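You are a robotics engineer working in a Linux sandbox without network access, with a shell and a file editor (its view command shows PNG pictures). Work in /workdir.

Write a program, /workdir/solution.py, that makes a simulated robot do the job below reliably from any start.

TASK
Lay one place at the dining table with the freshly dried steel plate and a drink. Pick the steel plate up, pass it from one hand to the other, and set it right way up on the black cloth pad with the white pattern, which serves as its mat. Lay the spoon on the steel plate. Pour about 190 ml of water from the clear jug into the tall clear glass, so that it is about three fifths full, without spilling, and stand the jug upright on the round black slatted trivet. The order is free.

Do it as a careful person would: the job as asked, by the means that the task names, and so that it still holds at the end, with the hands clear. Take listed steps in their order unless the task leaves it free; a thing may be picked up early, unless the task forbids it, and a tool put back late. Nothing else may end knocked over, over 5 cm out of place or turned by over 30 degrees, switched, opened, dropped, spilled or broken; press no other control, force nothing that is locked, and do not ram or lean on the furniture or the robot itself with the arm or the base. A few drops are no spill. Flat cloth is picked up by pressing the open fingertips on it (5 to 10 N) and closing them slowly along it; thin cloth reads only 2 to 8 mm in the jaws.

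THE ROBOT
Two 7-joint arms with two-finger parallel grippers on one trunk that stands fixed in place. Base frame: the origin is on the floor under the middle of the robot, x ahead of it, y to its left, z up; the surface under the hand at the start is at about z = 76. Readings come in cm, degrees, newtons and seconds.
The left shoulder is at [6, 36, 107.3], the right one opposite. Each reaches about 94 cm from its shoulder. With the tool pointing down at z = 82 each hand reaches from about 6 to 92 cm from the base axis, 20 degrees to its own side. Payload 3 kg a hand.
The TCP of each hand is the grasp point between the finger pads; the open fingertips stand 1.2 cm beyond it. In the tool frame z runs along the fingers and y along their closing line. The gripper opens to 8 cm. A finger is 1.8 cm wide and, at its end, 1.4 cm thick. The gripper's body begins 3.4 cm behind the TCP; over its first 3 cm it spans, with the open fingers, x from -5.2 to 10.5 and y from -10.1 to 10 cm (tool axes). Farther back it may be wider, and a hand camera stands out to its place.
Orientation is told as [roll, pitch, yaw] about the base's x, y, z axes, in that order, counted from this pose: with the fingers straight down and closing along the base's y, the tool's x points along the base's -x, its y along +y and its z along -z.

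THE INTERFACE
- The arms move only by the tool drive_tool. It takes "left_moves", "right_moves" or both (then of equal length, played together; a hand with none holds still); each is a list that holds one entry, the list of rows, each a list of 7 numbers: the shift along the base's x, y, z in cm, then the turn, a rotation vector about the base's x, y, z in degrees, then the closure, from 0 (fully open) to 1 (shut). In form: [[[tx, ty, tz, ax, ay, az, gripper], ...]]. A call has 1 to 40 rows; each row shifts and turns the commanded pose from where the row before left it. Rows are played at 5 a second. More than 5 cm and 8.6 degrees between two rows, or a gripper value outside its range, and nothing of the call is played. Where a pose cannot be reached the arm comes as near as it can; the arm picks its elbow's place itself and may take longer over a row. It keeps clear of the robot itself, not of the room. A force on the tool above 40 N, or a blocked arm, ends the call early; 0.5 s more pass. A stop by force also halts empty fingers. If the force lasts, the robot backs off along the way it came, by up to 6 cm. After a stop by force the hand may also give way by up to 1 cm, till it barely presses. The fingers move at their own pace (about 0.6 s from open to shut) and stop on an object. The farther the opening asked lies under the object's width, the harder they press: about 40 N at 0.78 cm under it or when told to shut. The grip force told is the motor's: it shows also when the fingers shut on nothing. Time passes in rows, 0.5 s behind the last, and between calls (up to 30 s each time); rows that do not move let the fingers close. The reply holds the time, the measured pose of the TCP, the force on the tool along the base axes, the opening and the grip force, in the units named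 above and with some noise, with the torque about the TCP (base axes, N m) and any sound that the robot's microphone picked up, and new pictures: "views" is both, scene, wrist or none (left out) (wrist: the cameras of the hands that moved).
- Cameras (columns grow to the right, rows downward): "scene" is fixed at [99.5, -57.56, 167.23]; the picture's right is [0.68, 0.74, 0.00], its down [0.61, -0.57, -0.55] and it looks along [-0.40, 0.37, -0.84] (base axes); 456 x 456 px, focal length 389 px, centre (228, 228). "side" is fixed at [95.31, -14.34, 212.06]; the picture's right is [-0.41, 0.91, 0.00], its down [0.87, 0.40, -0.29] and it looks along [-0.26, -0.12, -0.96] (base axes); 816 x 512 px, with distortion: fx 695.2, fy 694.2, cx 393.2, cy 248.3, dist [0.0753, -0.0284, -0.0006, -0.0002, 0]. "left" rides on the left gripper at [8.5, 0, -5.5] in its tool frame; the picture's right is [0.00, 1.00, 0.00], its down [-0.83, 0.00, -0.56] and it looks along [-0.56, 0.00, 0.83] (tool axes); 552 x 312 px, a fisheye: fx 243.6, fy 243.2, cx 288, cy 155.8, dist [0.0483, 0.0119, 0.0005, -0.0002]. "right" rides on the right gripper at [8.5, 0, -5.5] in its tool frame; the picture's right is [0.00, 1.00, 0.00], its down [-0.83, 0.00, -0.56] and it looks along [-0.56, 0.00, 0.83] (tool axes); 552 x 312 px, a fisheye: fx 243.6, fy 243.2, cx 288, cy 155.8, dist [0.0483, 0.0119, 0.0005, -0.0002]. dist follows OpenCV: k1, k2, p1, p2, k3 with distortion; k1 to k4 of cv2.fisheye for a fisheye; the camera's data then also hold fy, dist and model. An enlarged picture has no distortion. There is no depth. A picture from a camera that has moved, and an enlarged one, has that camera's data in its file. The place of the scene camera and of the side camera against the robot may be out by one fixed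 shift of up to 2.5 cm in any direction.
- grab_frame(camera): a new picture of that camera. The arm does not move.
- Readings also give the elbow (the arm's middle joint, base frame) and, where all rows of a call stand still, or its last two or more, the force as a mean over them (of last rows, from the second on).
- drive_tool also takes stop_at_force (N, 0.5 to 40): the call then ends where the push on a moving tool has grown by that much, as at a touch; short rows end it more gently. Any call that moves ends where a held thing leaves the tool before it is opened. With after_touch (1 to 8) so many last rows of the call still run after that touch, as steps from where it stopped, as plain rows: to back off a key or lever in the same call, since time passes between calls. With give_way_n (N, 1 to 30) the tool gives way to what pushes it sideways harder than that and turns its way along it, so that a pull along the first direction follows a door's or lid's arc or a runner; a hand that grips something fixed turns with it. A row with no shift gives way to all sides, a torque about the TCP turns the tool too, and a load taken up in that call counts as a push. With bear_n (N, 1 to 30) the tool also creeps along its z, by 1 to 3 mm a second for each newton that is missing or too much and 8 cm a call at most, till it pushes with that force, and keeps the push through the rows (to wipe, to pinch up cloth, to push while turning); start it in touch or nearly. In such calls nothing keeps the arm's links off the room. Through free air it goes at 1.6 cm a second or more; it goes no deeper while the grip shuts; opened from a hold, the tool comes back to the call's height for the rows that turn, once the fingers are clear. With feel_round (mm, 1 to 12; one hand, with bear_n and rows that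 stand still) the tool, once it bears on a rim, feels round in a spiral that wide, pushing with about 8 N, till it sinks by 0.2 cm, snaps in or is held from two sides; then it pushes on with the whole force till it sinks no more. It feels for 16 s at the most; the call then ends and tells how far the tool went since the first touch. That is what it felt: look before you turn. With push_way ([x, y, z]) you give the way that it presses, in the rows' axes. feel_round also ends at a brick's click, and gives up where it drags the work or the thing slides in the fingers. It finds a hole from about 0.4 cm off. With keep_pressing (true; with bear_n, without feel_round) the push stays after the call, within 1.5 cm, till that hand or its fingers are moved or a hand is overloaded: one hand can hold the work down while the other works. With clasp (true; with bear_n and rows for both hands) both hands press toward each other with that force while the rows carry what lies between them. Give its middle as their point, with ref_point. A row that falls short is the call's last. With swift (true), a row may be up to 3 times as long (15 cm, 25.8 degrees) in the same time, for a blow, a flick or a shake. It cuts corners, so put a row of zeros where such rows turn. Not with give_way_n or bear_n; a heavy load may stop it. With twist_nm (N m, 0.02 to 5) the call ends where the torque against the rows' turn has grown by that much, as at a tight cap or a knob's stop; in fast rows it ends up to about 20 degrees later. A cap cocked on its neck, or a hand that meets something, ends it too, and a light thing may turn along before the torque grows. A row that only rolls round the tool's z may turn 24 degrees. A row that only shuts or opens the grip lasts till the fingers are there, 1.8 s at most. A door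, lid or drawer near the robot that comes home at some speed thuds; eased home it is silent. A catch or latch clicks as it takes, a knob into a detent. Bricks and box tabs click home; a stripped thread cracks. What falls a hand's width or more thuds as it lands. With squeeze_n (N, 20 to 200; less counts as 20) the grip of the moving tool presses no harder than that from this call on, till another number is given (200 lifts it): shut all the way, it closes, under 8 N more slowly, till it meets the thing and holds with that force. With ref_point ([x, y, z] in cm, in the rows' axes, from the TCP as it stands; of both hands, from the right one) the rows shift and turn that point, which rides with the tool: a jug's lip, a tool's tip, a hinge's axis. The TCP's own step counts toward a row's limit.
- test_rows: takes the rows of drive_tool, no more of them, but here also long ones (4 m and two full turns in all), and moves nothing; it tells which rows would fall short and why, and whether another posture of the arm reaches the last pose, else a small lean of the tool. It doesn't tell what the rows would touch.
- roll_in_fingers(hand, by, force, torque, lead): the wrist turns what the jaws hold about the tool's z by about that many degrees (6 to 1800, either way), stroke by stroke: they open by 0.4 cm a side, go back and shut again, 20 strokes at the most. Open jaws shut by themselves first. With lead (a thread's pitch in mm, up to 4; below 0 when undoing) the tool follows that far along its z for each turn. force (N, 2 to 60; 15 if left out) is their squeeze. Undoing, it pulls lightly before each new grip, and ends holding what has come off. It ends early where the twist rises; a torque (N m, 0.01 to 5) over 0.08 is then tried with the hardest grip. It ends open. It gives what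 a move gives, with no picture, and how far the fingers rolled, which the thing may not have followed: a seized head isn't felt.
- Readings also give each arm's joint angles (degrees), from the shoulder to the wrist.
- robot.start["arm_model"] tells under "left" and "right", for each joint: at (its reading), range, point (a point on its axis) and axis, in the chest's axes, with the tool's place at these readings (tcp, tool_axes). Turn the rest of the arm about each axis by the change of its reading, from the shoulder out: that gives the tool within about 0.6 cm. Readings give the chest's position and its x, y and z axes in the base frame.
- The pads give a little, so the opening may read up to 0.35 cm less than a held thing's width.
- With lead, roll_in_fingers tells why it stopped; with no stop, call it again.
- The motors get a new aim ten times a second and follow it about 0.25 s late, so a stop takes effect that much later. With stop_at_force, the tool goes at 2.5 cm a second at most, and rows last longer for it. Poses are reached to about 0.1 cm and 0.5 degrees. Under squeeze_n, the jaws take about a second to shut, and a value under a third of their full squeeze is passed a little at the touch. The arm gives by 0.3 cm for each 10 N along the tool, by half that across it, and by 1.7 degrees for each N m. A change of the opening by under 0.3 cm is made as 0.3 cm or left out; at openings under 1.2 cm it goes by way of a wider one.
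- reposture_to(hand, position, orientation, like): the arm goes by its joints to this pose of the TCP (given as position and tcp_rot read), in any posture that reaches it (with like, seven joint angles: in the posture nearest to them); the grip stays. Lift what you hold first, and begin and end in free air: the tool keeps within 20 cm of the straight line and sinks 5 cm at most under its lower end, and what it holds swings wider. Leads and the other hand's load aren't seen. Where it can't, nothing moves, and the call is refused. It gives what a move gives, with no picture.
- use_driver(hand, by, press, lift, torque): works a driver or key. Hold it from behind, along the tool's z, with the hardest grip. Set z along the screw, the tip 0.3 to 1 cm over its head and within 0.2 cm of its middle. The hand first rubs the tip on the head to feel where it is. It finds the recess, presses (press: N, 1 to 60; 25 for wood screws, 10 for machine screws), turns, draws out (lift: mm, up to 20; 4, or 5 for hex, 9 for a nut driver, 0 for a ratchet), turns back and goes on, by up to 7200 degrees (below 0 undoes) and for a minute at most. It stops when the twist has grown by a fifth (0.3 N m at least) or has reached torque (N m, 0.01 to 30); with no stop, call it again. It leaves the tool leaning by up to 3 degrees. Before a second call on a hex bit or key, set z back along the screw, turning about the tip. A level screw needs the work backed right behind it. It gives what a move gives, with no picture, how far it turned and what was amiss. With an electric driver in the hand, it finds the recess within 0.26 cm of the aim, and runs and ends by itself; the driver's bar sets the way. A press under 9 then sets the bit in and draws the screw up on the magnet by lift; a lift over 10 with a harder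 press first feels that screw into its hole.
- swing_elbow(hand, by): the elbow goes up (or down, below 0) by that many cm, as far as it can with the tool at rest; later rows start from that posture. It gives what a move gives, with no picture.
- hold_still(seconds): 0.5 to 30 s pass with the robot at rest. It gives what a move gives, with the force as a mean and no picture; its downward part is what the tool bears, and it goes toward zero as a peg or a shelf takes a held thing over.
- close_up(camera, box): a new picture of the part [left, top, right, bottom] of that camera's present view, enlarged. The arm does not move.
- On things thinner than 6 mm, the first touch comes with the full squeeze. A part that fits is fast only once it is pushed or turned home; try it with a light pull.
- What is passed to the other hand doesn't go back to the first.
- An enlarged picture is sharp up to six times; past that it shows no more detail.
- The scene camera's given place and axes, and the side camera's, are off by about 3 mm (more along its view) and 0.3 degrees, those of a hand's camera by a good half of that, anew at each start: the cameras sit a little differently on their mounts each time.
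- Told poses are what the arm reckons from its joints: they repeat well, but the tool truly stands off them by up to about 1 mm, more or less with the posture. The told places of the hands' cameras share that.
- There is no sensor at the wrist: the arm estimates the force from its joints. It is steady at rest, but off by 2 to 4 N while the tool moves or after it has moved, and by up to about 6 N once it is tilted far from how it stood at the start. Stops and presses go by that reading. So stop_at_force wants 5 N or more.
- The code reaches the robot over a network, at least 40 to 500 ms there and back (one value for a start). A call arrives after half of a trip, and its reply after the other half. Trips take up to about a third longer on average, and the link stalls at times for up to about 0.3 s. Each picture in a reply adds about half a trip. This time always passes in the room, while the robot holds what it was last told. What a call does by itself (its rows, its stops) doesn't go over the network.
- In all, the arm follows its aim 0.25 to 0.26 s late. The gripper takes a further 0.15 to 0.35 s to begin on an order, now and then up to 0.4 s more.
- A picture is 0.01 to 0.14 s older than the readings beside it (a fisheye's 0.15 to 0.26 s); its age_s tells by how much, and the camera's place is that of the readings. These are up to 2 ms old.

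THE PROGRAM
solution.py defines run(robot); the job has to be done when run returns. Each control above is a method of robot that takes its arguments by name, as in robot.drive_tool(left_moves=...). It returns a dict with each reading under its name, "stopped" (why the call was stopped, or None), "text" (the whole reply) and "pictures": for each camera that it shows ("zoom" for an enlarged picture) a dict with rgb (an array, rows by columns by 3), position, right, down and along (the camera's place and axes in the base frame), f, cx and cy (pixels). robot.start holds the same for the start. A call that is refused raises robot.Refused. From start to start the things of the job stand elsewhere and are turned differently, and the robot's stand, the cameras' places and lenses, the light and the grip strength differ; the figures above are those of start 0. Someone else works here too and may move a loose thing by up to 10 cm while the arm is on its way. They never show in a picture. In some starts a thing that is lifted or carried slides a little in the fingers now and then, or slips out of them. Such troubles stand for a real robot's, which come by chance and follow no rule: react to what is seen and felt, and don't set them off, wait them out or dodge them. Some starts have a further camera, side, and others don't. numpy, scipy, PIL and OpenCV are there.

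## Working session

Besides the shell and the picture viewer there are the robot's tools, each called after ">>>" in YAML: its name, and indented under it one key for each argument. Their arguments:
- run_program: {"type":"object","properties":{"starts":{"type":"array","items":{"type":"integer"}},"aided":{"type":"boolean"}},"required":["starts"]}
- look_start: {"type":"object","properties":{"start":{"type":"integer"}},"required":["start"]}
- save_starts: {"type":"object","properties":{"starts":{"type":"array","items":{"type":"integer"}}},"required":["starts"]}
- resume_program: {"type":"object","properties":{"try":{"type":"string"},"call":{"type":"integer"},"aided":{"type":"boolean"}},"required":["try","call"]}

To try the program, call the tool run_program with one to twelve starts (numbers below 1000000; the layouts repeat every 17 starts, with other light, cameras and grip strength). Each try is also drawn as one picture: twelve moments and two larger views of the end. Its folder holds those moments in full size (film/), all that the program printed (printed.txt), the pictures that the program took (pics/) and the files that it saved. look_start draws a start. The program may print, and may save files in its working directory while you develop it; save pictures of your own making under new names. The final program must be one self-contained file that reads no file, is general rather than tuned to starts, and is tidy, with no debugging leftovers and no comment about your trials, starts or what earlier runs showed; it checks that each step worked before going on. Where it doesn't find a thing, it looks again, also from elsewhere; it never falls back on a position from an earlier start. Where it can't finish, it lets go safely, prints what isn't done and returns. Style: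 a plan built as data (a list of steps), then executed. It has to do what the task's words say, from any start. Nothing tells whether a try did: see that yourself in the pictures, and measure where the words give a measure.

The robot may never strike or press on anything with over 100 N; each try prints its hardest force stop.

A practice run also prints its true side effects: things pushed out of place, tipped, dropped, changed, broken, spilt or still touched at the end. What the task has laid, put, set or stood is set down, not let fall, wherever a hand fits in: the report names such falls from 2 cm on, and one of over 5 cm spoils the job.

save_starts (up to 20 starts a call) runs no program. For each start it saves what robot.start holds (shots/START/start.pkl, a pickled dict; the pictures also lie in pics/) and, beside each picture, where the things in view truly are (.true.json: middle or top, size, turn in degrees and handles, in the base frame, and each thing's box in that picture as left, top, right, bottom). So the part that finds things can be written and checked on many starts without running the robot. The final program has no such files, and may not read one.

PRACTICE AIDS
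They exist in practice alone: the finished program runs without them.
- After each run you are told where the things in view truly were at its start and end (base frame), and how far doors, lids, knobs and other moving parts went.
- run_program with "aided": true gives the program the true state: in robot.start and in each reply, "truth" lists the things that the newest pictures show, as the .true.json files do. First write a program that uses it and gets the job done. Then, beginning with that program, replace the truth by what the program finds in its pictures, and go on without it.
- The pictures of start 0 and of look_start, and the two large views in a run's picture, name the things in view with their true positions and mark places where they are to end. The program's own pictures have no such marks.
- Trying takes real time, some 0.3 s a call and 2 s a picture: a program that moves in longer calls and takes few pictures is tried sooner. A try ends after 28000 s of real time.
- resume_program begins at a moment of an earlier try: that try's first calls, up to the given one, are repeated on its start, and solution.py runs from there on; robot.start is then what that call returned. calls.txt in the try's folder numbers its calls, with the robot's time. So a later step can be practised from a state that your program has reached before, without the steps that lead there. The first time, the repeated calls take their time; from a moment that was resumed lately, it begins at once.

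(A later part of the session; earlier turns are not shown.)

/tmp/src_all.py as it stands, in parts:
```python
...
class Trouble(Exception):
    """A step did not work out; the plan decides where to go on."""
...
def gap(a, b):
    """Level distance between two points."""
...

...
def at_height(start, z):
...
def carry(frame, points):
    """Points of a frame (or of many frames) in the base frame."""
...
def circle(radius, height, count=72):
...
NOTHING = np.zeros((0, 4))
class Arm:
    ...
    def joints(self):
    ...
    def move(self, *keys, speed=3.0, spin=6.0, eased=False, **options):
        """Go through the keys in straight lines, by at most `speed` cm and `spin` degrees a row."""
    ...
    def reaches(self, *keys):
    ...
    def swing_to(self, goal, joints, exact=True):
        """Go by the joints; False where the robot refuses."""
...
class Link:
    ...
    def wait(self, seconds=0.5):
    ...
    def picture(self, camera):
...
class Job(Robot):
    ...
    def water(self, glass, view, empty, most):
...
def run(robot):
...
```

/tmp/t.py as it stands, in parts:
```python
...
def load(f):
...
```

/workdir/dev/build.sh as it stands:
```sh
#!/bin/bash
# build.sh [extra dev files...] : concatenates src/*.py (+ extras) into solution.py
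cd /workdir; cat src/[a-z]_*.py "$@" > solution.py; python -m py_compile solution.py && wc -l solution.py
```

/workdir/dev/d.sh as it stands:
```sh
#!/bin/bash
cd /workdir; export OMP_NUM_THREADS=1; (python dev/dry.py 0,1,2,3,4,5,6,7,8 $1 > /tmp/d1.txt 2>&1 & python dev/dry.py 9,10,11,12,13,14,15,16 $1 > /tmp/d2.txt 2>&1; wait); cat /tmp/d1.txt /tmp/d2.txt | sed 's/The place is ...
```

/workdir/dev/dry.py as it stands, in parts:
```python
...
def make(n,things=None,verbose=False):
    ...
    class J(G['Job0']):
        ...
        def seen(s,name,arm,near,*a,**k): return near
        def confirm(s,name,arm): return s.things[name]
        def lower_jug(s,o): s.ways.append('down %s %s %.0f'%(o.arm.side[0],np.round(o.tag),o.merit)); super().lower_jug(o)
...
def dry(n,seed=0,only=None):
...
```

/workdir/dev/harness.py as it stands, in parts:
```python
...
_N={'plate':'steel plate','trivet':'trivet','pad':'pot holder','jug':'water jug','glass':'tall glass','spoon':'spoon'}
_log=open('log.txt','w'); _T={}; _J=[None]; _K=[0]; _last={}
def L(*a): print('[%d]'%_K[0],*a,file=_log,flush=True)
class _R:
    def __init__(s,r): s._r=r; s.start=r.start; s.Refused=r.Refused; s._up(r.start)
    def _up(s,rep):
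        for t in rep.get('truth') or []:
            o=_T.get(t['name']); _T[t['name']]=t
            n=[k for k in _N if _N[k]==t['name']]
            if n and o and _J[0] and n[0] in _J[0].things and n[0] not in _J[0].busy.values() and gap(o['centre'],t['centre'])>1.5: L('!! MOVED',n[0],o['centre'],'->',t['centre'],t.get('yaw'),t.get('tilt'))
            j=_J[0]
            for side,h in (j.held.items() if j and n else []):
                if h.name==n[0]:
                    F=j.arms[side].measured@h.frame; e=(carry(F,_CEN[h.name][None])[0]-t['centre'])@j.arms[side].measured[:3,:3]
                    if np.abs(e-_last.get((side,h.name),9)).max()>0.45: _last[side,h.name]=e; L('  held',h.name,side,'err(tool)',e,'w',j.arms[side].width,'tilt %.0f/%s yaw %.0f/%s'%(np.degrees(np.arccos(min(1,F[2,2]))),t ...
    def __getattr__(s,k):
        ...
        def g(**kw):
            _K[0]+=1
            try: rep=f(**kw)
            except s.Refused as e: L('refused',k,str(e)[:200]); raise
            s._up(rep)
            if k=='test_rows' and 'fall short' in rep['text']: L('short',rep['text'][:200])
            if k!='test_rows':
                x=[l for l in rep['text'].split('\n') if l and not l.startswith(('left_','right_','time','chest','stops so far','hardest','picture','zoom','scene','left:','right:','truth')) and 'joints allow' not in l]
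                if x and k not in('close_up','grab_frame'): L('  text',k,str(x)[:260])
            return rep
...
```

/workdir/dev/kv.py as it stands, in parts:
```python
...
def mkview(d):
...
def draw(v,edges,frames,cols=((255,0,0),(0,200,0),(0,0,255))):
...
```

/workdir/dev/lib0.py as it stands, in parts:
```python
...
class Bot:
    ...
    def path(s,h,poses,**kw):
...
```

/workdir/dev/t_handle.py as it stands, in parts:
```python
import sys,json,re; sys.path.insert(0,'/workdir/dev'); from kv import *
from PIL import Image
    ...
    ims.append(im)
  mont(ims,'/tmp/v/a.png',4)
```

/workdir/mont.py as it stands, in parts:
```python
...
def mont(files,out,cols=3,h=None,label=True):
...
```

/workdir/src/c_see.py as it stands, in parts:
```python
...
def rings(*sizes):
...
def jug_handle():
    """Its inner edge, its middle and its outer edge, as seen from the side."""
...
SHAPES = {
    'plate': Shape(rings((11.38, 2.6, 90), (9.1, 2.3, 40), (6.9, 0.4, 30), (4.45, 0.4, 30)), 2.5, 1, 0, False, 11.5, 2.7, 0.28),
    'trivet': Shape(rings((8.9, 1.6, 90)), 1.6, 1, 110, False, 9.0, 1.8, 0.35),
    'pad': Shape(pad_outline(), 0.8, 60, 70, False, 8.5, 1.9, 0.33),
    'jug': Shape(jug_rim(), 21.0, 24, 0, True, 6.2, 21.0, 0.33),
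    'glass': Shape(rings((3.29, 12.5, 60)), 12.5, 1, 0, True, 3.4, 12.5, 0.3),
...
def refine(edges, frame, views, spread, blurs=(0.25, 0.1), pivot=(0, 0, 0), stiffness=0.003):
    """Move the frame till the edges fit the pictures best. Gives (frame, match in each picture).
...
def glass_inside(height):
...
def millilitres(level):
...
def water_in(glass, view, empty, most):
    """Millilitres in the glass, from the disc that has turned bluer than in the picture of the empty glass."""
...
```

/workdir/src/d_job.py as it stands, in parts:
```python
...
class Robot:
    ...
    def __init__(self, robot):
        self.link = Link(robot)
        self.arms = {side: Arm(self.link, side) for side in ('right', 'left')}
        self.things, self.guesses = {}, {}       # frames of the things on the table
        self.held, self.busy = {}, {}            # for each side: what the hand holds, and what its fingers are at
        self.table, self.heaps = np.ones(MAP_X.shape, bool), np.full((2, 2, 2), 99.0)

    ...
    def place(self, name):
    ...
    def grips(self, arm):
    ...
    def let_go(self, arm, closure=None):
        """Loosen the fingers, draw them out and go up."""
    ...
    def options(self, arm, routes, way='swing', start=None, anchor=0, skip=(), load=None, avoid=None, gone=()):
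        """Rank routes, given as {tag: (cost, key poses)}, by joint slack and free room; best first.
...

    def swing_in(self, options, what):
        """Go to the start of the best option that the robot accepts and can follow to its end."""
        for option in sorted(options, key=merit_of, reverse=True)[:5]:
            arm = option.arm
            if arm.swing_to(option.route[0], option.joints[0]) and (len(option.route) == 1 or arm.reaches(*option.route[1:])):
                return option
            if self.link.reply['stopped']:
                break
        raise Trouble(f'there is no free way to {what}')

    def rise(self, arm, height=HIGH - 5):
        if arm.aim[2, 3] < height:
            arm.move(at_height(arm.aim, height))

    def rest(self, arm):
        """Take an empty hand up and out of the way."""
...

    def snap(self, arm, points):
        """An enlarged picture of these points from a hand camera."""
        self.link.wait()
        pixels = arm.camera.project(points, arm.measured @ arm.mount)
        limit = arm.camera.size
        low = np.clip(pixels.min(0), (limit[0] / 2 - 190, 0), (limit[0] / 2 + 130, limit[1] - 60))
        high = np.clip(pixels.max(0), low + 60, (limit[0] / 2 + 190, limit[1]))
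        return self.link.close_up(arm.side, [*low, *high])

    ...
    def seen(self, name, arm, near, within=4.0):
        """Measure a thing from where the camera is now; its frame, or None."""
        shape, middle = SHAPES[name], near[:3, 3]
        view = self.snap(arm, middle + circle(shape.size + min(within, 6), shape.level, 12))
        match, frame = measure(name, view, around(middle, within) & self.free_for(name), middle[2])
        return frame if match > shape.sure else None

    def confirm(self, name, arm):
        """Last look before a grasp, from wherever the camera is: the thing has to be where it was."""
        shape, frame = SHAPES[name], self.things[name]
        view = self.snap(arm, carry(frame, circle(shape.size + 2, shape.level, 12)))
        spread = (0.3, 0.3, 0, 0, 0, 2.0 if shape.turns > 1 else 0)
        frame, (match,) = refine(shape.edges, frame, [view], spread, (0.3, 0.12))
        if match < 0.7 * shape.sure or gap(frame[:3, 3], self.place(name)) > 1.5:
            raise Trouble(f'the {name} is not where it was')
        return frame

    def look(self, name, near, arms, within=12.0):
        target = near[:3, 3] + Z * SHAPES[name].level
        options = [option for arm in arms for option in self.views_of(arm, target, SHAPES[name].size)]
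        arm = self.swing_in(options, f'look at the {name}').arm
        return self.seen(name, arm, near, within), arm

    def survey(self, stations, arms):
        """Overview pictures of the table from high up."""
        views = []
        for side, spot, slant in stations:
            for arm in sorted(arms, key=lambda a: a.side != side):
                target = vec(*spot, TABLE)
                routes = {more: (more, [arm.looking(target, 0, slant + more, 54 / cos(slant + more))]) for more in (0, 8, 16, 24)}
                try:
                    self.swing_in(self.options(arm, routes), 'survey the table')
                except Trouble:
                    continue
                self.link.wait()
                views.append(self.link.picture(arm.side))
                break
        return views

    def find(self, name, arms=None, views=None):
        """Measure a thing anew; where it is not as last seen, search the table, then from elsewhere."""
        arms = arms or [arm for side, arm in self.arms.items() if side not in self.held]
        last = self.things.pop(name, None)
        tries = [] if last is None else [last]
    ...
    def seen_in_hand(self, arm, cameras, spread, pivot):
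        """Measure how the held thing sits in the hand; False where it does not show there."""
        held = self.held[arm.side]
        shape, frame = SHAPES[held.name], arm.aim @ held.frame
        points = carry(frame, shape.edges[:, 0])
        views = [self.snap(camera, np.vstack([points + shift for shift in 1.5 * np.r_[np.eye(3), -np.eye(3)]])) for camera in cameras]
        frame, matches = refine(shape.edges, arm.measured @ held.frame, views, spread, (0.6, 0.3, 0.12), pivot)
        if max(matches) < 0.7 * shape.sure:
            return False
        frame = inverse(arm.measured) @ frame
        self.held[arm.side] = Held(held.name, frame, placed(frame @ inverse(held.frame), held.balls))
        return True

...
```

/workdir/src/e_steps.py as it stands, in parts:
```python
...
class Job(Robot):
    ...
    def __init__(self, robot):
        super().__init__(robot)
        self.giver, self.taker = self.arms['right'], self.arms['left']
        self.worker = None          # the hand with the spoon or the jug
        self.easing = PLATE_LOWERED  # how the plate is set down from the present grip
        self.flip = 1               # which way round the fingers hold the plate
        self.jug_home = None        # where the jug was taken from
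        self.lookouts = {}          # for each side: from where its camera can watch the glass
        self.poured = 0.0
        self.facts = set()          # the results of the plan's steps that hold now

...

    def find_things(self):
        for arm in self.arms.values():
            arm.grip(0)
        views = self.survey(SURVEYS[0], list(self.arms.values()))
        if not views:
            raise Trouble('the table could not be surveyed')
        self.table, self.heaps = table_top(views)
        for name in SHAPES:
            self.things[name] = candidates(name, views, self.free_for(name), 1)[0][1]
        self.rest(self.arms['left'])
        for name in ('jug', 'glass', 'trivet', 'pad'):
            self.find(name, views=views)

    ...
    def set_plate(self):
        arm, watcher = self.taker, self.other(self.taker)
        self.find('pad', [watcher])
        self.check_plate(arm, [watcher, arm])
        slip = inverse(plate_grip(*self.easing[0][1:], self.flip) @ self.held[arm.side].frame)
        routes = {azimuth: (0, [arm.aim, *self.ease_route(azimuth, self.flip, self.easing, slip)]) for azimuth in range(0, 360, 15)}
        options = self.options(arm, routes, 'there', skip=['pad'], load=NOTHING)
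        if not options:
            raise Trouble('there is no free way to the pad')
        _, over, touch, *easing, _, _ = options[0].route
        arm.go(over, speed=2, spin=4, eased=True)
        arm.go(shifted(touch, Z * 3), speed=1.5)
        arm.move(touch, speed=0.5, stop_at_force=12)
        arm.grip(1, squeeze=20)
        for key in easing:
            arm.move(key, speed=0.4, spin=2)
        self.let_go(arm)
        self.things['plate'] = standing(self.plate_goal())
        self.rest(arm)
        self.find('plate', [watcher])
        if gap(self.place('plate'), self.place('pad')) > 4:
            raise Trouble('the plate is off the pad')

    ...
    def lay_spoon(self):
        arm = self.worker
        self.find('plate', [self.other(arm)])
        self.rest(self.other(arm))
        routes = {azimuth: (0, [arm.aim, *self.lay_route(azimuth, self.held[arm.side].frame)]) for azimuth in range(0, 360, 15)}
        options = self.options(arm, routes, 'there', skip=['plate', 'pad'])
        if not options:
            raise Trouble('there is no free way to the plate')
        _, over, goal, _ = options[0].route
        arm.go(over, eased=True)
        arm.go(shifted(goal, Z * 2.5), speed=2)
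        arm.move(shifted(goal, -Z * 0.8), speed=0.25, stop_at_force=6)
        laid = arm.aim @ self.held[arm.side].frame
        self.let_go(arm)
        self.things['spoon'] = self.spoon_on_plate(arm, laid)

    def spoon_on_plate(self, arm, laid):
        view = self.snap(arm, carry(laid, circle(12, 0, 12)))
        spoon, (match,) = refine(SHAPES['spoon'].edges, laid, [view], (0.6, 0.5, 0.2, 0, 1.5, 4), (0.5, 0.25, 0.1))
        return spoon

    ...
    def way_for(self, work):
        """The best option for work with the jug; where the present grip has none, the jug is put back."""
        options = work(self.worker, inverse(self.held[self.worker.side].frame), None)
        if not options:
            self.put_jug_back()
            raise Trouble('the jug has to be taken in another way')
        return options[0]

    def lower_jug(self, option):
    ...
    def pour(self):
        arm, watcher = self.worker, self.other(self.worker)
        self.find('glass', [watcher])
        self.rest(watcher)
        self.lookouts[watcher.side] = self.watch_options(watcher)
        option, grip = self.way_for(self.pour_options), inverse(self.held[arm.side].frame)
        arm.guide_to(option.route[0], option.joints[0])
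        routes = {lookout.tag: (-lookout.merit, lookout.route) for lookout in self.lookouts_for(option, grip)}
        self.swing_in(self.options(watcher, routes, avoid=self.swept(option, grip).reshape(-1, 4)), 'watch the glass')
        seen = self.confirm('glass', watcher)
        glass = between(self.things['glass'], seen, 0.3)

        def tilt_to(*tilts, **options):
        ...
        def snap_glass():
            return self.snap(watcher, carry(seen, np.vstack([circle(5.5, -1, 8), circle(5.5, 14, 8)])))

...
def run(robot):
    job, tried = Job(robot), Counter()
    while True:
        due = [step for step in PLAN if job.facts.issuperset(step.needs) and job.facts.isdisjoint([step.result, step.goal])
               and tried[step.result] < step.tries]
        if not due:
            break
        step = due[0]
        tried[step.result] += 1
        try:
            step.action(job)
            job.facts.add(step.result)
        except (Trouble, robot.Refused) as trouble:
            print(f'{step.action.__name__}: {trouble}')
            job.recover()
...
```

```bash
cd /workdir && python - <<'EOF'
p='src/d_job.py'; s=open(p).read()
s=s.replace('''        self.table, self.heaps = np.ones''','''        self.last_way, self.failed_ways = None, Counter()
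        self.table, self.heaps = np.ones''')
a=s.index('    def swing_in('); b=s.index('    def rise(')
s=s[:a]+'''    def ranked(self, options, what):
        """The options, best first; those that have led to trouble come later."""
        return sorted(options, key=lambda o: 2.5 * self.failed_ways[what, o.arm.side, o.tag] - o.merit)

    def choose(self, options, what):
        if not options:
            raise Trouble(f'there is no free way to {what}')
        option = self.ranked(options, what)[0]
        self.last_way = what, option.arm.side, option.tag
        return option

    def swing_in(self, options, what):
        """Go to the start of the best option that the robot accepts and can follow to its end."""
        for option in self.ranked(options, what)[:5]:
            arm = self.choose([option], what).arm
            if arm.swing_to(option.route[0], option.joints[0]) and (len(option.route) == 1 or arm.reaches(*option.route[1:])):
                return option
            if self.link.reply['stopped']:
                break
        raise Trouble(f'there is no free way to {what}')

'''+s[b:]
s=s.replace("            arm.move(at_height(arm.aim, height))","            arm.move(at_height(arm.aim, height), speed=1.5 if arm.side in self.held else 3.0)")
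a=s.index('    def confirm('); b=s.index('    def look(')
s=s[:a]+'''    def confirm(self, name, arm, edges=None):
        """Last look before a grasp, from wherever the camera is: the thing has to be where it was."""
        shape, frame = SHAPES[name], self.things[name]
        spread = (0.3, 0.3, 0, 0, 0, 2.0 if shape.turns > 1 and edges is None else 0)
        edges = shape.edges if edges is None else edges
        frame, (match,) = refine(edges, frame, [self.snap(arm, carry(frame, edges[:, 0]))], spread, (0.3, 0.12))
        if match < 0.65 * shape.sure or gap(frame[:3, 3], self.place(name)) > 1.5:
            raise Trouble(f'the {name} is not where it was')
        return frame

'''+s[b:]
s=s.replace('''    def snap(self, arm, points):
        """An enlarged picture of these points from a hand camera."""
        self.link.wait()
''','''    def snap(self, arm, points, margin=2.0):
        """An enlarged picture of these points from a hand camera."""
        self.link.wait()
        points = np.vstack([points + shift for shift in margin * np.r_[np.eye(3), -np.eye(3)]])
''')
s=s.replace("view = self.snap(arm, middle + circle(shape.size + min(within, 6), shape.level, 12))","view = self.snap(arm, middle + circle(shape.size + min(within, 6), shape.level, 12), 0)")
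s=s.replace('''        points = carry(frame, shape.edges[:, 0])
        views = [self.snap(camera, np.vstack([points + shift for shift in 1.5 * np.r_[np.eye(3), -np.eye(3)]])) for camera in cameras]
''','''        views = [self.snap(camera, carry(frame, shape.edges[:, 0])) for camera in cameras]
''')
s=s.replace('''            except Trouble:
                continue
            if frame is not None:
                self.things[name] = frame
                del self.guesses[name]
                return frame
        self.guesses.pop(name, None)
''','''            except Trouble:
                continue
            if frame is not None:
                self.things[name] = frame
                del self.guesses[name]
                return frame
            self.failed_ways[self.last_way] += 1
        self.guesses.pop(name, None)
        if last is not None:
            self.things[name] = last
''')
open(p,'w').write(s)

p='src/e_steps.py'; s=open(p).read()
a=s.index('        self.facts = set()'); b=s.index('    def find_things')
s=s[:a]+'''        self.done = set()           # the results of the plan's steps so far

    @property
    def facts(self):
        return self.done | {f'{held.name} held' for held in self.held.values()}

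    def recover(self):
        """After trouble: a hand that has lost its hold lets go, and both go up."""
        self.failed_ways[self.last_way] += 1
        self.link.wait()
        for side, arm in self.arms.items():
            arm.aim = arm.measured
            if side in self.busy and not (side in self.held and self.grips(arm)):
                self.let_go(arm)
        for arm in self.arms.values():
            self.rise(arm)

'''+s[b:]
s=s.replace("        self.link.picture(arm.side)\n","        self.confirm('jug', arm, jug_handle())\n")
s=s.replace("view = self.snap(arm, carry(laid, circle(12, 0, 12)))","view = self.snap(arm, carry(laid, circle(10, 0, 12)))")
s=s.replace("np.vstack([circle(5.5, -1, 8), circle(5.5, 14, 8)])))","np.vstack([circle(3.4, 0, 8), circle(3.4, 12.5, 8)])))")
s=s.replace('''        options = self.options(arm, routes, 'there', skip=['pad'], load=NOTHING)
        if not options:
            raise Trouble('there is no free way to the pad')
        _, over, touch, *easing, _, _ = options[0].route
''','''        option = self.choose(self.options(arm, routes, 'there', skip=['pad'], load=NOTHING), 'the pad')
        _, over, touch, *easing, _, _ = option.route
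''')
s=s.replace('''        options = self.options(arm, routes, 'there', skip=['plate', 'pad'])
        if not options:
            raise Trouble('there is no free way to the plate')
        _, over, goal, _ = options[0].route
''','''        _, over, goal, _ = self.choose(self.options(arm, routes, 'there', skip=['plate', 'pad']), 'lay the spoon').route
''')
s=s.replace('''        if not options:
            raise Trouble('there is no free way to put the jug back')
        self.lower_jug(options[0])
''','''        self.lower_jug(self.choose(options, 'put the jug back'))
''')
s=s.replace('''            raise Trouble('the jug has to be taken in another way')
        return options[0]''','''            raise Trouble('the jug has to be taken in another way')
        return self.choose(options, work.__name__)''')
s=s.replace('''        self.find('glass', [watcher])
        self.rest(watcher)
''','''        self.find('glass', [watcher])
        self.rest(watcher)
''')
s=s.replace('''            job.facts.add(step.result)
''','''            if not step.result.endswith('held'):
                job.done.add(step.result)
''')
open(p,'w').write(s)

p='dev/harness.py'; s=open(p).read()
s=s.replace("if n and o and _J[0] and n[0] in _J[0].things and n[0] not in _J[0].busy.values() and gap(o['centre'],t['centre'])>1.5: L('!! MOVED',n[0],o['centre'],'->',t['centre'],t.get('yaw'),t.get('tilt'))",
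"if n and o and _J[0] and n[0] not in _J[0].busy.values() and _bz.get(n[0])!=1 and gap(o['centre'],t['centre'])>1.5: L('!! MOVED',n[0],o['centre'],'->',t['centre'],t.get('yaw'),t.get('tilt'),rep['left_position'] if 'left_position' in rep else '',rep.get('right_position'))\n            if n: _bz[n[0]]=0")
s=s.replace("_last={}","_last={}; _bz={}")
s=s.replace("    def _up(s,rep):\n","    def _up(s,rep):\n        if _J[0] and 'left_position' in rep: _J[0].link.reply=rep\n")
s=s.replace("            s._up(rep)\n","            s._up(rep)\n            for b in (_J[0].busy.values() if _J[0] else []): _bz[b]=1\n")
open(p,'w').write(s)
p='dev/dry.py'; s=open(p).read()
s=s.replace("def confirm(s,name,arm):","def confirm(s,name,arm,*a):")
open(p,'w').write(s)
EOF
OMP_NUM_THREADS=1 python dev/dry.py 4 | cut -c1-300; dev/build.sh dev/harness.py
```

```text
 4  The place is laid, with 185 ml in the glass.
      plate:r (300, 1) 10/12 | plate:l (180, -1, 60) 11/7 | spoon:r (1, 30) 12/11 | handle:r (0, -1, 24) 77/1 | pour 240 13 | glass:l (280, 60, 36, -60) 26/121 | down r 190 11 11s
1589 solution.py
```

>>> run_program:
  starts: [4,6,7,8,9,10]
  aided: true

```text
start 4: the program ran to its end; ended at 450 s after 287 calls; force stops 1, the hardest at 40 N; side effects: none; picture: runs/026_start4/film.png
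truly, at the start (base frame, cm): steel plate middle [41.0, -33.0, 77.4], turned -90.0 degrees; pot holder middle [38.5, -7.9, 76.9]; spoon middle [60.0, 8.0, 76.8], turned -90.0 degrees; water jug middle [67.9, -31.3, 86.5], turned 127.0 degrees; tall glass middle [52.4, -9.3, 82.3], turned -95.0 degrees; trivet middle [75.2, -8.4, 76.9], turned -170.0 degrees
truly, at the end (base frame, cm): steel plate middle [36.4, -7.7, 79.1], turned -168.0 degrees; pot holder middle [38.5, -7.9, 76.9]; spoon middle [34.8, -8.1, 79.7], turned 30.0 degrees; water jug middle [73.4, -8.3, 88.3], turned -157.0 degrees; tall glass middle [52.4, -9.3, 82.3], turned -95.0 degrees; trivet middle [75.2, -8.4, 76.9], turned -170.0 degrees
pick_jug: the right hand was stopped: stopped in row 3 (right hand): the force on the tool passed its limit at 40 N (the readings are from after the stop); the commanded pose is now the measured one
The place is laid, with 193 ml in the glass.

start 6: the program ran to its end; ended at 536 s after 301 calls; force stops 0; side effects: none; picture: runs/026_start6/film.png
truly, at the start (base frame, cm): steel plate middle [41.0, -48.0, 77.4], turned -90.0 degrees; pot holder middle [38.5, -22.9, 76.9]; spoon middle [60.0, -7.0, 76.8], turned -90.0 degrees; water jug middle [66.6, -42.9, 86.5], turned -170.0 degrees; tall glass middle [66.6, -29.4, 82.3], turned 137.0 degrees; trivet middle [89.7, -25.5, 76.9], turned 165.0 degrees
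truly, at the end (base frame, cm): steel plate middle [39.0, -22.8, 79.2], turned -79.0 degrees; pot holder middle [38.5, -22.8, 76.9]; spoon middle [37.2, -23.4, 79.8], turned 30.0 degrees; water jug middle [87.5, -25.3, 88.3], turned -178.0 degrees; tall glass middle [66.6, -29.4, 82.3], turned 137.0 degrees; trivet middle [89.7, -25.5, 76.9], turned 165.0 degrees
pick_spoon: the right hand was stopped: stopped in row 3 (right hand): the held thing left the tool; the commanded pose is now the measured one
The place is laid, with 184 ml in the glass.

start 7: the program ran to its end; ended at 505 s after 319 calls; force stops 0; side effects: none; picture: runs/026_start7/film.png
truly, at the start (base frame, cm): steel plate middle [48.2, -43.8, 77.4], turned 87.0 degrees; pot holder middle [43.5, -17.9, 76.9]; spoon middle [65.0, -2.0, 76.8], turned -90.0 degrees; water jug middle [73.0, -52.4, 86.5], turned -90.0 degrees; tall glass middle [89.6, -24.5, 82.3], turned 56.0 degrees; trivet middle [74.0, -16.0, 76.9], turned -90.0 degrees
truly, at the end (base frame, cm): steel plate middle [44.1, -17.8, 79.2], turned 55.0 degrees; pot holder middle [43.5, -17.9, 76.9]; spoon middle [42.1, -17.3, 79.8], turned 0.0 degrees; water jug middle [72.1, -17.1, 88.3], turned -145.0 degrees; tall glass middle [89.6, -24.5, 82.3], turned 56.0 degrees; trivet middle [74.0, -16.0, 76.9], turned -90.0 degrees; lid middle [79.9, -2.6, 77.1], turned -44.0 degrees
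pick_spoon: the right hand was stopped: stopped in row 3 (right hand): the held thing left the tool; the commanded pose is now the measured one
The place is laid, with 187 ml in the glass.

start 8: the program ran to its end; ended at 447 s after 302 calls; force stops 0; side effects: none; picture: runs/026_start8/film.png
truly, at the start (base frame, cm): steel plate middle [42.0, -39.4, 77.4], turned 102.0 degrees; pot holder middle [38.5, -17.9, 76.9]; spoon middle [60.0, -2.0, 76.8], turned -90.0 degrees; water jug middle [68.3, -42.1, 86.5], turned -91.0 degrees; tall glass middle [64.5, -26.0, 82.3], turned -26.0 degrees; trivet middle [82.9, -18.4, 76.9], turned 32.0 degrees; lid middle [74.9, -2.6, 77.1], turned -44.0 degrees
truly, at the end (base frame, cm): steel plate middle [38.5, -17.9, 79.2], turned 51.0 degrees; pot holder middle [38.5, -17.9, 76.9]; spoon middle [36.2, -17.9, 79.8], turned 15.0 degrees; water jug middle [80.8, -18.8, 88.3], turned -163.0 degrees; tall glass middle [64.5, -26.0, 82.3], turned -26.0 degrees; trivet middle [82.9, -18.4, 76.9], turned 32.0 degrees
The place is laid, with 188 ml in the glass.

start 9: the program ran to its end; ended at 398 s after 285 calls; force stops 0; side effects: steel plate is still touched; picture: runs/026_start9/film.png
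truly, at the start (base frame, cm): steel plate middle [53.7, -43.5, 77.4], turned -167.0 degrees; pot holder middle [48.5, -17.9, 76.9]; spoon middle [70.0, -2.0, 76.8], turned -90.0 degrees; water jug middle [78.0, -52.4, 86.5], turned -90.0 degrees; tall glass middle [86.4, -31.1, 82.3], turned -60.0 degrees; trivet middle [79.0, -16.0, 76.9], turned -90.0 degrees
truly, at the end (base frame, cm): steel plate middle [51.5, -17.7, 104.7], turned -176.0 degrees; pot holder middle [48.5, -17.9, 76.9]; spoon middle [70.0, -2.0, 76.8], turned -90.0 degrees; water jug middle [78.0, -52.4, 86.5], turned -90.0 degrees; tall glass middle [86.4, -31.1, 82.3], turned -60.0 degrees; trivet middle [79.0, -16.0, 76.9], turned -90.0 degrees
pass_plate: the second hand missed the rim
pass_plate: the second hand missed the rim
pass_plate: the second hand missed the rim
pass_plate: the second hand missed the rim
pass_plate: the second hand missed the rim
pick_jug: the glass was not found
pick_jug: the glass was not found
pick_jug: the glass was not found
pick_jug: the glass was not found
pick_jug: the glass was not found
Not done: plate passed, plate on its mat, spoon on the plate, glass filled, jug on the trivet

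start 10: the program ran to its end; ended at 419 s after 286 calls; force stops 0; side effects: none; picture: runs/026_start10/film.png
truly, at the start (base frame, cm): steel plate middle [53.1, -42.1, 77.4], turned 104.0 degrees; pot holder middle [48.5, -17.9, 76.9]; spoon middle [70.0, -2.0, 76.8], turned -90.0 degrees; water jug middle [79.1, -44.2, 86.5], turned 180.0 degrees; tall glass middle [63.7, -21.9, 82.3], turned -97.0 degrees; trivet middle [91.0, -19.2, 76.9], turned 161.0 degrees
truly, at the end (base frame, cm): steel plate middle [48.1, -17.3, 79.2], turned 71.0 degrees; pot holder middle [48.5, -17.9, 76.9]; spoon middle [50.7, -16.4, 79.9], turned -165.0 degrees; water jug middle [88.9, -18.7, 88.3], turned 171.0 degrees; tall glass middle [63.7, -21.9, 82.3], turned -97.0 degrees; trivet middle [91.0, -19.2, 76.9], turned 161.0 degrees
The place is laid, with 4 ml in the glass.
```

```bash
cd /workdir; grep MOVED runs/026*/log.txt | cut -c1-250; echo "### 4"; sed -n '/jug.s handle/,/== pour/p' runs/026_start4/log.txt | cut -c1-200; for n in 6 7; do echo "### $n"; sed -n '/== pick_spoon/,/== pick_jug/p' runs/026_start$n/log.txt | cut -c1-170; done; echo "### 9"; sed -n '/== pick_plate/,$p' runs/026_start9/log.txt | cut -c1-170 | head -40;  echo "### 10"; sed -n '/== pour/,$p' runs/026_start10/log.txt | cut -c1-170 | head -40
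```

```text
### 4
[147]  way the jug's handle right (0, -1, 24) merit 79.2 of 1 [-15. -17.  10. 150. 133.  55. -55.]
[148]   grip right 0.75 w 1.94 F 0.0 [ 3.2 -4.5  0.8] z 112.8
[150]   refine [0.5] shift [ 0.1 -0.1  0. ] turn [ 0.   0.  -0.3]
[154]   refine [0.32] shift [-0.3 -0.6  0. ] turn [0. 0. 0.]
[156]   grip right 0 w 6.44 F 0.0 [ 1.4 -6.3 -3.9] z 88.7
[157]   held jug right err(tool) [-0.2 -0.4 -0.2] w 6.64 tilt 3/2 yaw 133/127.0
[157]   text drive_tool ['stopped in row 3 (right hand): the force on the tool passed its limit at 40 N (the readings are from after the stop); the commanded pose is now the measured one']
[157] TROUBLE the right hand was stopped: stopped in row 3 (right hand): the force on the tool passed its limit at 40 N (the readings are from after the stop); the commanded pose is now the measured o
[159] == pour t 270.5 cpu 27
### 6
[99] == pick_spoon t 168.5 cpu 14
[103]  measure spoon 0.42 [60.  -7.2 76. ] yaw -90 err [-0.  -0.2] yaw -0.2 true z 76.8 tilt 0
[104]   grip right 0.6 w 3.16 F 0.0 [-0.2  0.5  0.9] z 111.8
[107]  way the spoon right (1, 30) merit 9.3 of 19 [ 32.  12.  -4. 105.   1.  63. -62.]
[110]  measure spoon 0.42 [60.  -7.2 76. ] yaw -90 err [ 0.  -0.2] yaw -0.0 true z 76.8 tilt 0
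[113]   grip right 1 w 0.71 F 43.6 [-0.8  1.9  0.9] z 77.2
[114]   held spoon right err(tool) [ 0.7 -0.  -2.9] w 0.0 tilt 0/0 yaw -90/-90.0
[114]   text drive_tool ['stopped in row 3 (right hand): the held thing left the tool; the commanded pose is now the measured one']
[114] TROUBLE the right hand was stopped: stopped in row 3 (right hand): the held thing left the tool; the commanded pose is now the measured one
[116]   grip right 0.65 w 2.79 F 0.1 [1.  1.4 0. ] z 80.2
[119]   grip right 0 w 7.97 F 0.1 [-0.   1.7  0.4] z 108.0
[119] == pick_spoon t 205.9 cpu 18
[123]  measure spoon 0.42 [60.  -6.7 76. ] yaw -90 err [ 0.  -0.2] yaw 0.1 true z 76.8 tilt 0
[124]   grip right 0.6 w 3.22 F 0.1 [-0.5  0.9  0.5] z 111.8
[127]  way the spoon right (1, 0) merit 9.3 of 19 [ 33.  12.  -4. 105.   1.  63. -62.]
[130]  measure spoon 0.42 [60.  -6.7 76. ] yaw -90 err [-0.  -0.2] yaw 0.4 true z 76.8 tilt 0
[133]   grip right 1 w 0.71 F 43.9 [-0.   1.8  0.2] z 77.3
[134]   held spoon right err(tool) [ 0.3 -0.  -0. ] w 0.71 tilt 0/1 yaw -90/-90.0
[135] == lay_spoon t 235.4 cpu 22
[139]  measure plate 0.56 [ 39.  -22.3  77.8] yaw 0 err [0.  0.5] yaw 0.0 true z 79.2 tilt 1
[144]   text drive_tool ["stopped in row 13 (right hand): the force on the tool changed by as much as was asked; the commanded pose now lies on the row's line, as far alo
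[145]   grip right 0.65 w 2.82 F 0.0 [-1.2  1.9  0.8] z 80.3
[148]   grip right 0 w 8.0 F 0.0 [-0.3  2.  -1.9] z 108.0
[150]   refine [0.37] shift [-0.1  0.1 -0. ] turn [ 0.  -0.7 -0.4]
[150] == pick_jug t 268.7 cpu 22
### 7
[99] == pick_spoon t 152.6 cpu 14
[103]  measure spoon 0.43 [64.9 -2.2 76. ] yaw -90 err [-0.1 -0.2] yaw -0.1 true z 76.8 tilt 0
[104]   grip right 0.6 w 3.17 F 0.1 [-2.5  2.   0.6] z 111.8
[107]  way the spoon right (1, 0) merit 11.4 of 14 [ 19.  25.  13.  88.  -6.  68. -56.]
[110]  measure spoon 0.46 [65.  -2.2 76. ] yaw -90 err [-0.  -0.2] yaw 0.2 true z 76.8 tilt 0
[113]   grip right 1 w 0.7 F 43.9 [0.6 0.8 0.8] z 77.3
[114]   held spoon right err(tool) [ 0.6  0.1 -3. ] w 0.0 tilt 0/0 yaw -90/-90.0
[114]   text drive_tool ['stopped in row 3 (right hand): the held thing left the tool; the commanded pose is now the measured one']
[114] TROUBLE the right hand was stopped: stopped in row 3 (right hand): the held thing left the tool; the commanded pose is now the measured one
[116]   grip right 0.65 w 2.82 F 0.1 [-0.8  1.1 -1.1] z 80.3
[119]   grip right 0 w 7.97 F 0.0 [-0.5 -0.5  0.7] z 108.0
[119] == pick_spoon t 186.3 cpu 18
[123]  measure spoon 0.44 [64.9 -1.9 76. ] yaw -90 err [-0.1 -0.3] yaw -0.3 true z 76.8 tilt 0
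[124]   grip right 0.6 w 3.26 F 0.1 [0.1 1.  0.4] z 111.8
[127]  way the spoon right (1, 210) merit 11.5 of 14 [ 17.  25.  16.  87.  -7.  68. -55.]
[130]  measure spoon 0.45 [65.  -1.8 76. ] yaw -90 err [ 0.  -0.2] yaw -0.2 true z 76.8 tilt 0
[133]   grip right 1 w 0.7 F 44.5 [-1.   1.3  2.1] z 77.3
[134]   held spoon right err(tool) [ 0.1 -0.  -0. ] w 0.7 tilt 0/1 yaw -90/-90.0
[135] == lay_spoon t 212.2 cpu 22
[139]  measure plate 0.55 [ 44.  -17.3  77.8] yaw 0 err [-0.1  0.5] yaw 0.0 true z 79.2 tilt 1
[144]   text drive_tool ["stopped in row 13 (right hand): the force on the tool changed by as much as was asked; the commanded pose now lies on the row's line, as far alo
[145]   grip right 0.65 w 2.82 F 0.0 [0.2 1.  1.2] z 80.3
[148]   grip right 0 w 8.0 F 0.1 [-1.2  0.1 -0.1] z 108.0
[150]   refine [0.33] shift [-0.1 -0.1 -0. ] turn [-0.  -0.2  0.1]
[150] == pick_jug t 239.4 cpu 22
### 9
[36] == pick_plate t 44.4 cpu 9
[40]  measure plate 0.59 [ 53.7 -43.2  76. ] yaw 0 err [0.  0.3] yaw 0.0 true z 77.4 tilt 0
[41]   grip right 0.2 w 6.4 F 0.1 [-1.6  2.1 -0.6] z 111.8
[44]  way the plate right (260, 1) merit 11.6 of 21 [-38.  -9.  14. 127.  11.  64. -19.]
[47]   refine [0.37] shift [-0.1 -0.1  0. ] turn [0. 0. 0.]
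[49]   grip right 1 w 2.73 F 17.8 [-1.2  1.2  2.2] z 78.0
[53]   grip right 1 w 0.51 F 31.2 [-2.1  3.2 -0. ] z 81.2
[54]   held plate right err(tool) [-0.   2.4 -2.5] w 0.66 tilt 11/30 yaw -100/-169.0
[56]   refine [0.14] shift [0.  0.3 0.5] turn [-0.7 -0.1  0. ]
[56]  in hand plate False w 0.64 err [0.3 0.8 3.4] tilt 10.2/30 yaw -100/-169.0
[56] == pass_plate t 75.6 cpu 10
[59]   refine [0.11] shift [ 0.1 -0.4  0.5] turn [-0.4  0.1 -0. ]
[59]  in hand plate False w 0.59 err [-0.  -0.2  3.9] tilt 8.0/14 yaw -110/-176.0
[60]   grip left 0.3 w 5.61 F 0.1 [ 0.4 -0.5 -1.2] z 120.0
[63]  way take the plate left (180, -1, 90) merit 11.0 of 7 [-22.  23.  44. 107.  64.  74. -30.]
[67]   refine [0.16, 0.17] shift [-0.4 -1.2 -2.3] turn [ -1.4 -10.5  -0. ]
[67]  in hand plate False w 0.59 err [-0.  -0.2  3.9] tilt 8.0/14 yaw -110/-176.0
[70]   grip left 1 w 0.0 F 24.1 [ 0.1 -1.8 -1.6] z 98.9
[70] TROUBLE the second hand missed the rim
[72]   grip left 0.4 w 4.82 F 0.1 [ 0.1 -1.8 -1.6] z 98.9
[75]   grip left 0 w 8.01 F 0.0 [-0.1 -1.6 -3.7] z 108.0
[76] == pass_plate t 110.4 cpu 11
[79]   refine [0.1] shift [0.3 0.1 0.4] turn [-0.5  0.4 -0. ]
[79]  in hand plate False w 0.59 err [ 0.  -0.2  3.8] tilt 8.0/14 yaw -110/-176.0
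[80]   grip left 0.3 w 5.61 F 0.1 [-0.9 -1.8 -2.2] z 108.0
[81]   held plate right err(tool) [-0.   2.9 -2.6] w 0.59 tilt 8/14 yaw -110/-176.0
[83]  way take the plate left (180, -1, 60) merit 11.9 of 8 [-26.  25.  49. 107.  62.  72. -30.]
[87]   refine [0.16, 0.17] shift [-0.2 -1.1 -2.2] turn [ -1.6 -10.3  -0. ]
[87]  in hand plate False w 0.59 err [ 0.  -0.1  3.9] tilt 8.0/14 yaw -110/-176.0
[90]   grip left 1 w 0.0 F 22.6 [-0.3 -1.3 -2.1] z 98.8
[90] TROUBLE the second hand missed the rim
[92]   grip left 0.4 w 4.75 F 0.1 [-0.3 -1.3 -2. ] z 98.8
[95]   grip left 0 w 7.96 F 0.0 [-1.2 -3.4 -2.4] z 108.0
[96] == pass_plate t 139.2 cpu 12
[99]   refine [0.11] shift [0.2 0.3 0.4] turn [-0.2  0.9  0. ]
[99]  in hand plate False w 0.59 err [ 0.  -0.2  3.9] tilt 7.9/14 yaw -110/-177.0
[100]   grip left 0.3 w 5.57 F 0.1 [-1.8 -3.6 -2. ] z 108.0
[103]  way take the plate left (180, 1, 60) merit 10.2 of 8 [ -49.   71.   89.  112.    6.   48. -177.]
[107]   refine [0.15, 0.12] shift [-0.   0.3 -2. ] turn [-1.9 -9.9  0. ]
[107]  in hand plate False w 0.59 err [ 0.  -0.1  3.9] tilt 7.9/14 yaw -110/-177.0
### 10
[158] == pour t 246.9 cpu 25
[162]  measure glass 0.62 [ 63.8 -21.8  76. ] yaw 0 err [0.1 0.1] yaw 0.0 true z 82.3 tilt 0
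[173]  way watch the glass left (280, 60, 36, -60) merit 25.5 of 124 [-22.  38.  52.  99.  27.  54. -26.]
[175]   refine [0.35] shift [-0.2  0.2  0. ] turn [0. 0. 0.]
[178]   refine [0.46] shift [-0.2  0.2  0.3] turn [-0.4  1.5 -0.9]
[178]  in hand jug True w 6.65 err [ 0.2 -0.1 -0.1] tilt 42.4/43 yaw -121/-127.0
[220]  water 0 tilt 68.3/68
[224]  water 1 tilt 70.6/71
[228]  water 2 tilt 73.4/73
[232]  water 47 tilt 75.7/76
[236]  water 115 tilt 77.6/78
[240]  water 164 tilt 79.3/79
[244]  water 182 tilt 79.9/80
[248]  water 204 tilt 80.3/80
[251]  water 4 tilt 44.3/44
[254] == stand_jug t 370.8 cpu 27
[258]  measure trivet 0.59 [ 91.2 -19.1  76. ] yaw 0 err [0.2 0.1] yaw 0.0 true z 76.9 tilt 0
[258]  lower 175 merit 11.3
[277]   grip right 0.75 w 1.97 F 0.1 [-1.3  1.4 -0.1] z 90.5
[280]   grip right 0 w 7.98 F 0.1 [-1.2  1.4 -0.3] z 108.3
[286]  measure jug 0.64 [ 91.4 -19.2  77.8] yaw 170 err [ 0.3 -0.2] yaw -0.7 true z 88.3 tilt 0
[286] end t 419.1 {'name': 'tall glass', 'centre': [63.7, -21.9, 82.3], 'size': [6.8, 6.6, 12.5], 'yaw': -97.0, 'tilt': 0, 'foot_top_z': [76.0, 88.5]}
```

```bash
cd /workdir && cat > dev/kw.py <<'EOF'
"""kw.py run [run...] : last water pictures with the fitted level"""
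import sys; sys.path.insert(0,'/workdir/dev'); from kv import *
ims=[]
for r in sys.argv[1:]:
    fs=sorted(glob.glob(f'/workdir/runs/{r}/keep/*water.pkl'))
    for f in [fs[0]]+fs[-4:]:
        g,v,e=pickle.load(open(f,'rb'))[:3]; v,e=mkview(v),mkview(e); ml=water_in(g,v,e,320); L=np.arange(.6,12.2,.02); lv=L[np.abs(millilitres(L)-ml).argmin()]
        im=draw(v,rings((glass_inside(lv),lv,24),(3.29,12.5,24)),[g]); cv2.putText(im,'%.0f'%ml,(10,50),0,1.5,(255,0,0),3); ims.append(im)
mont(ims,'/tmp/v/a.png',5,380)
EOF
python dev/kw.py 026_start10 026_start4 026_start7
```

```text
(no output)
```

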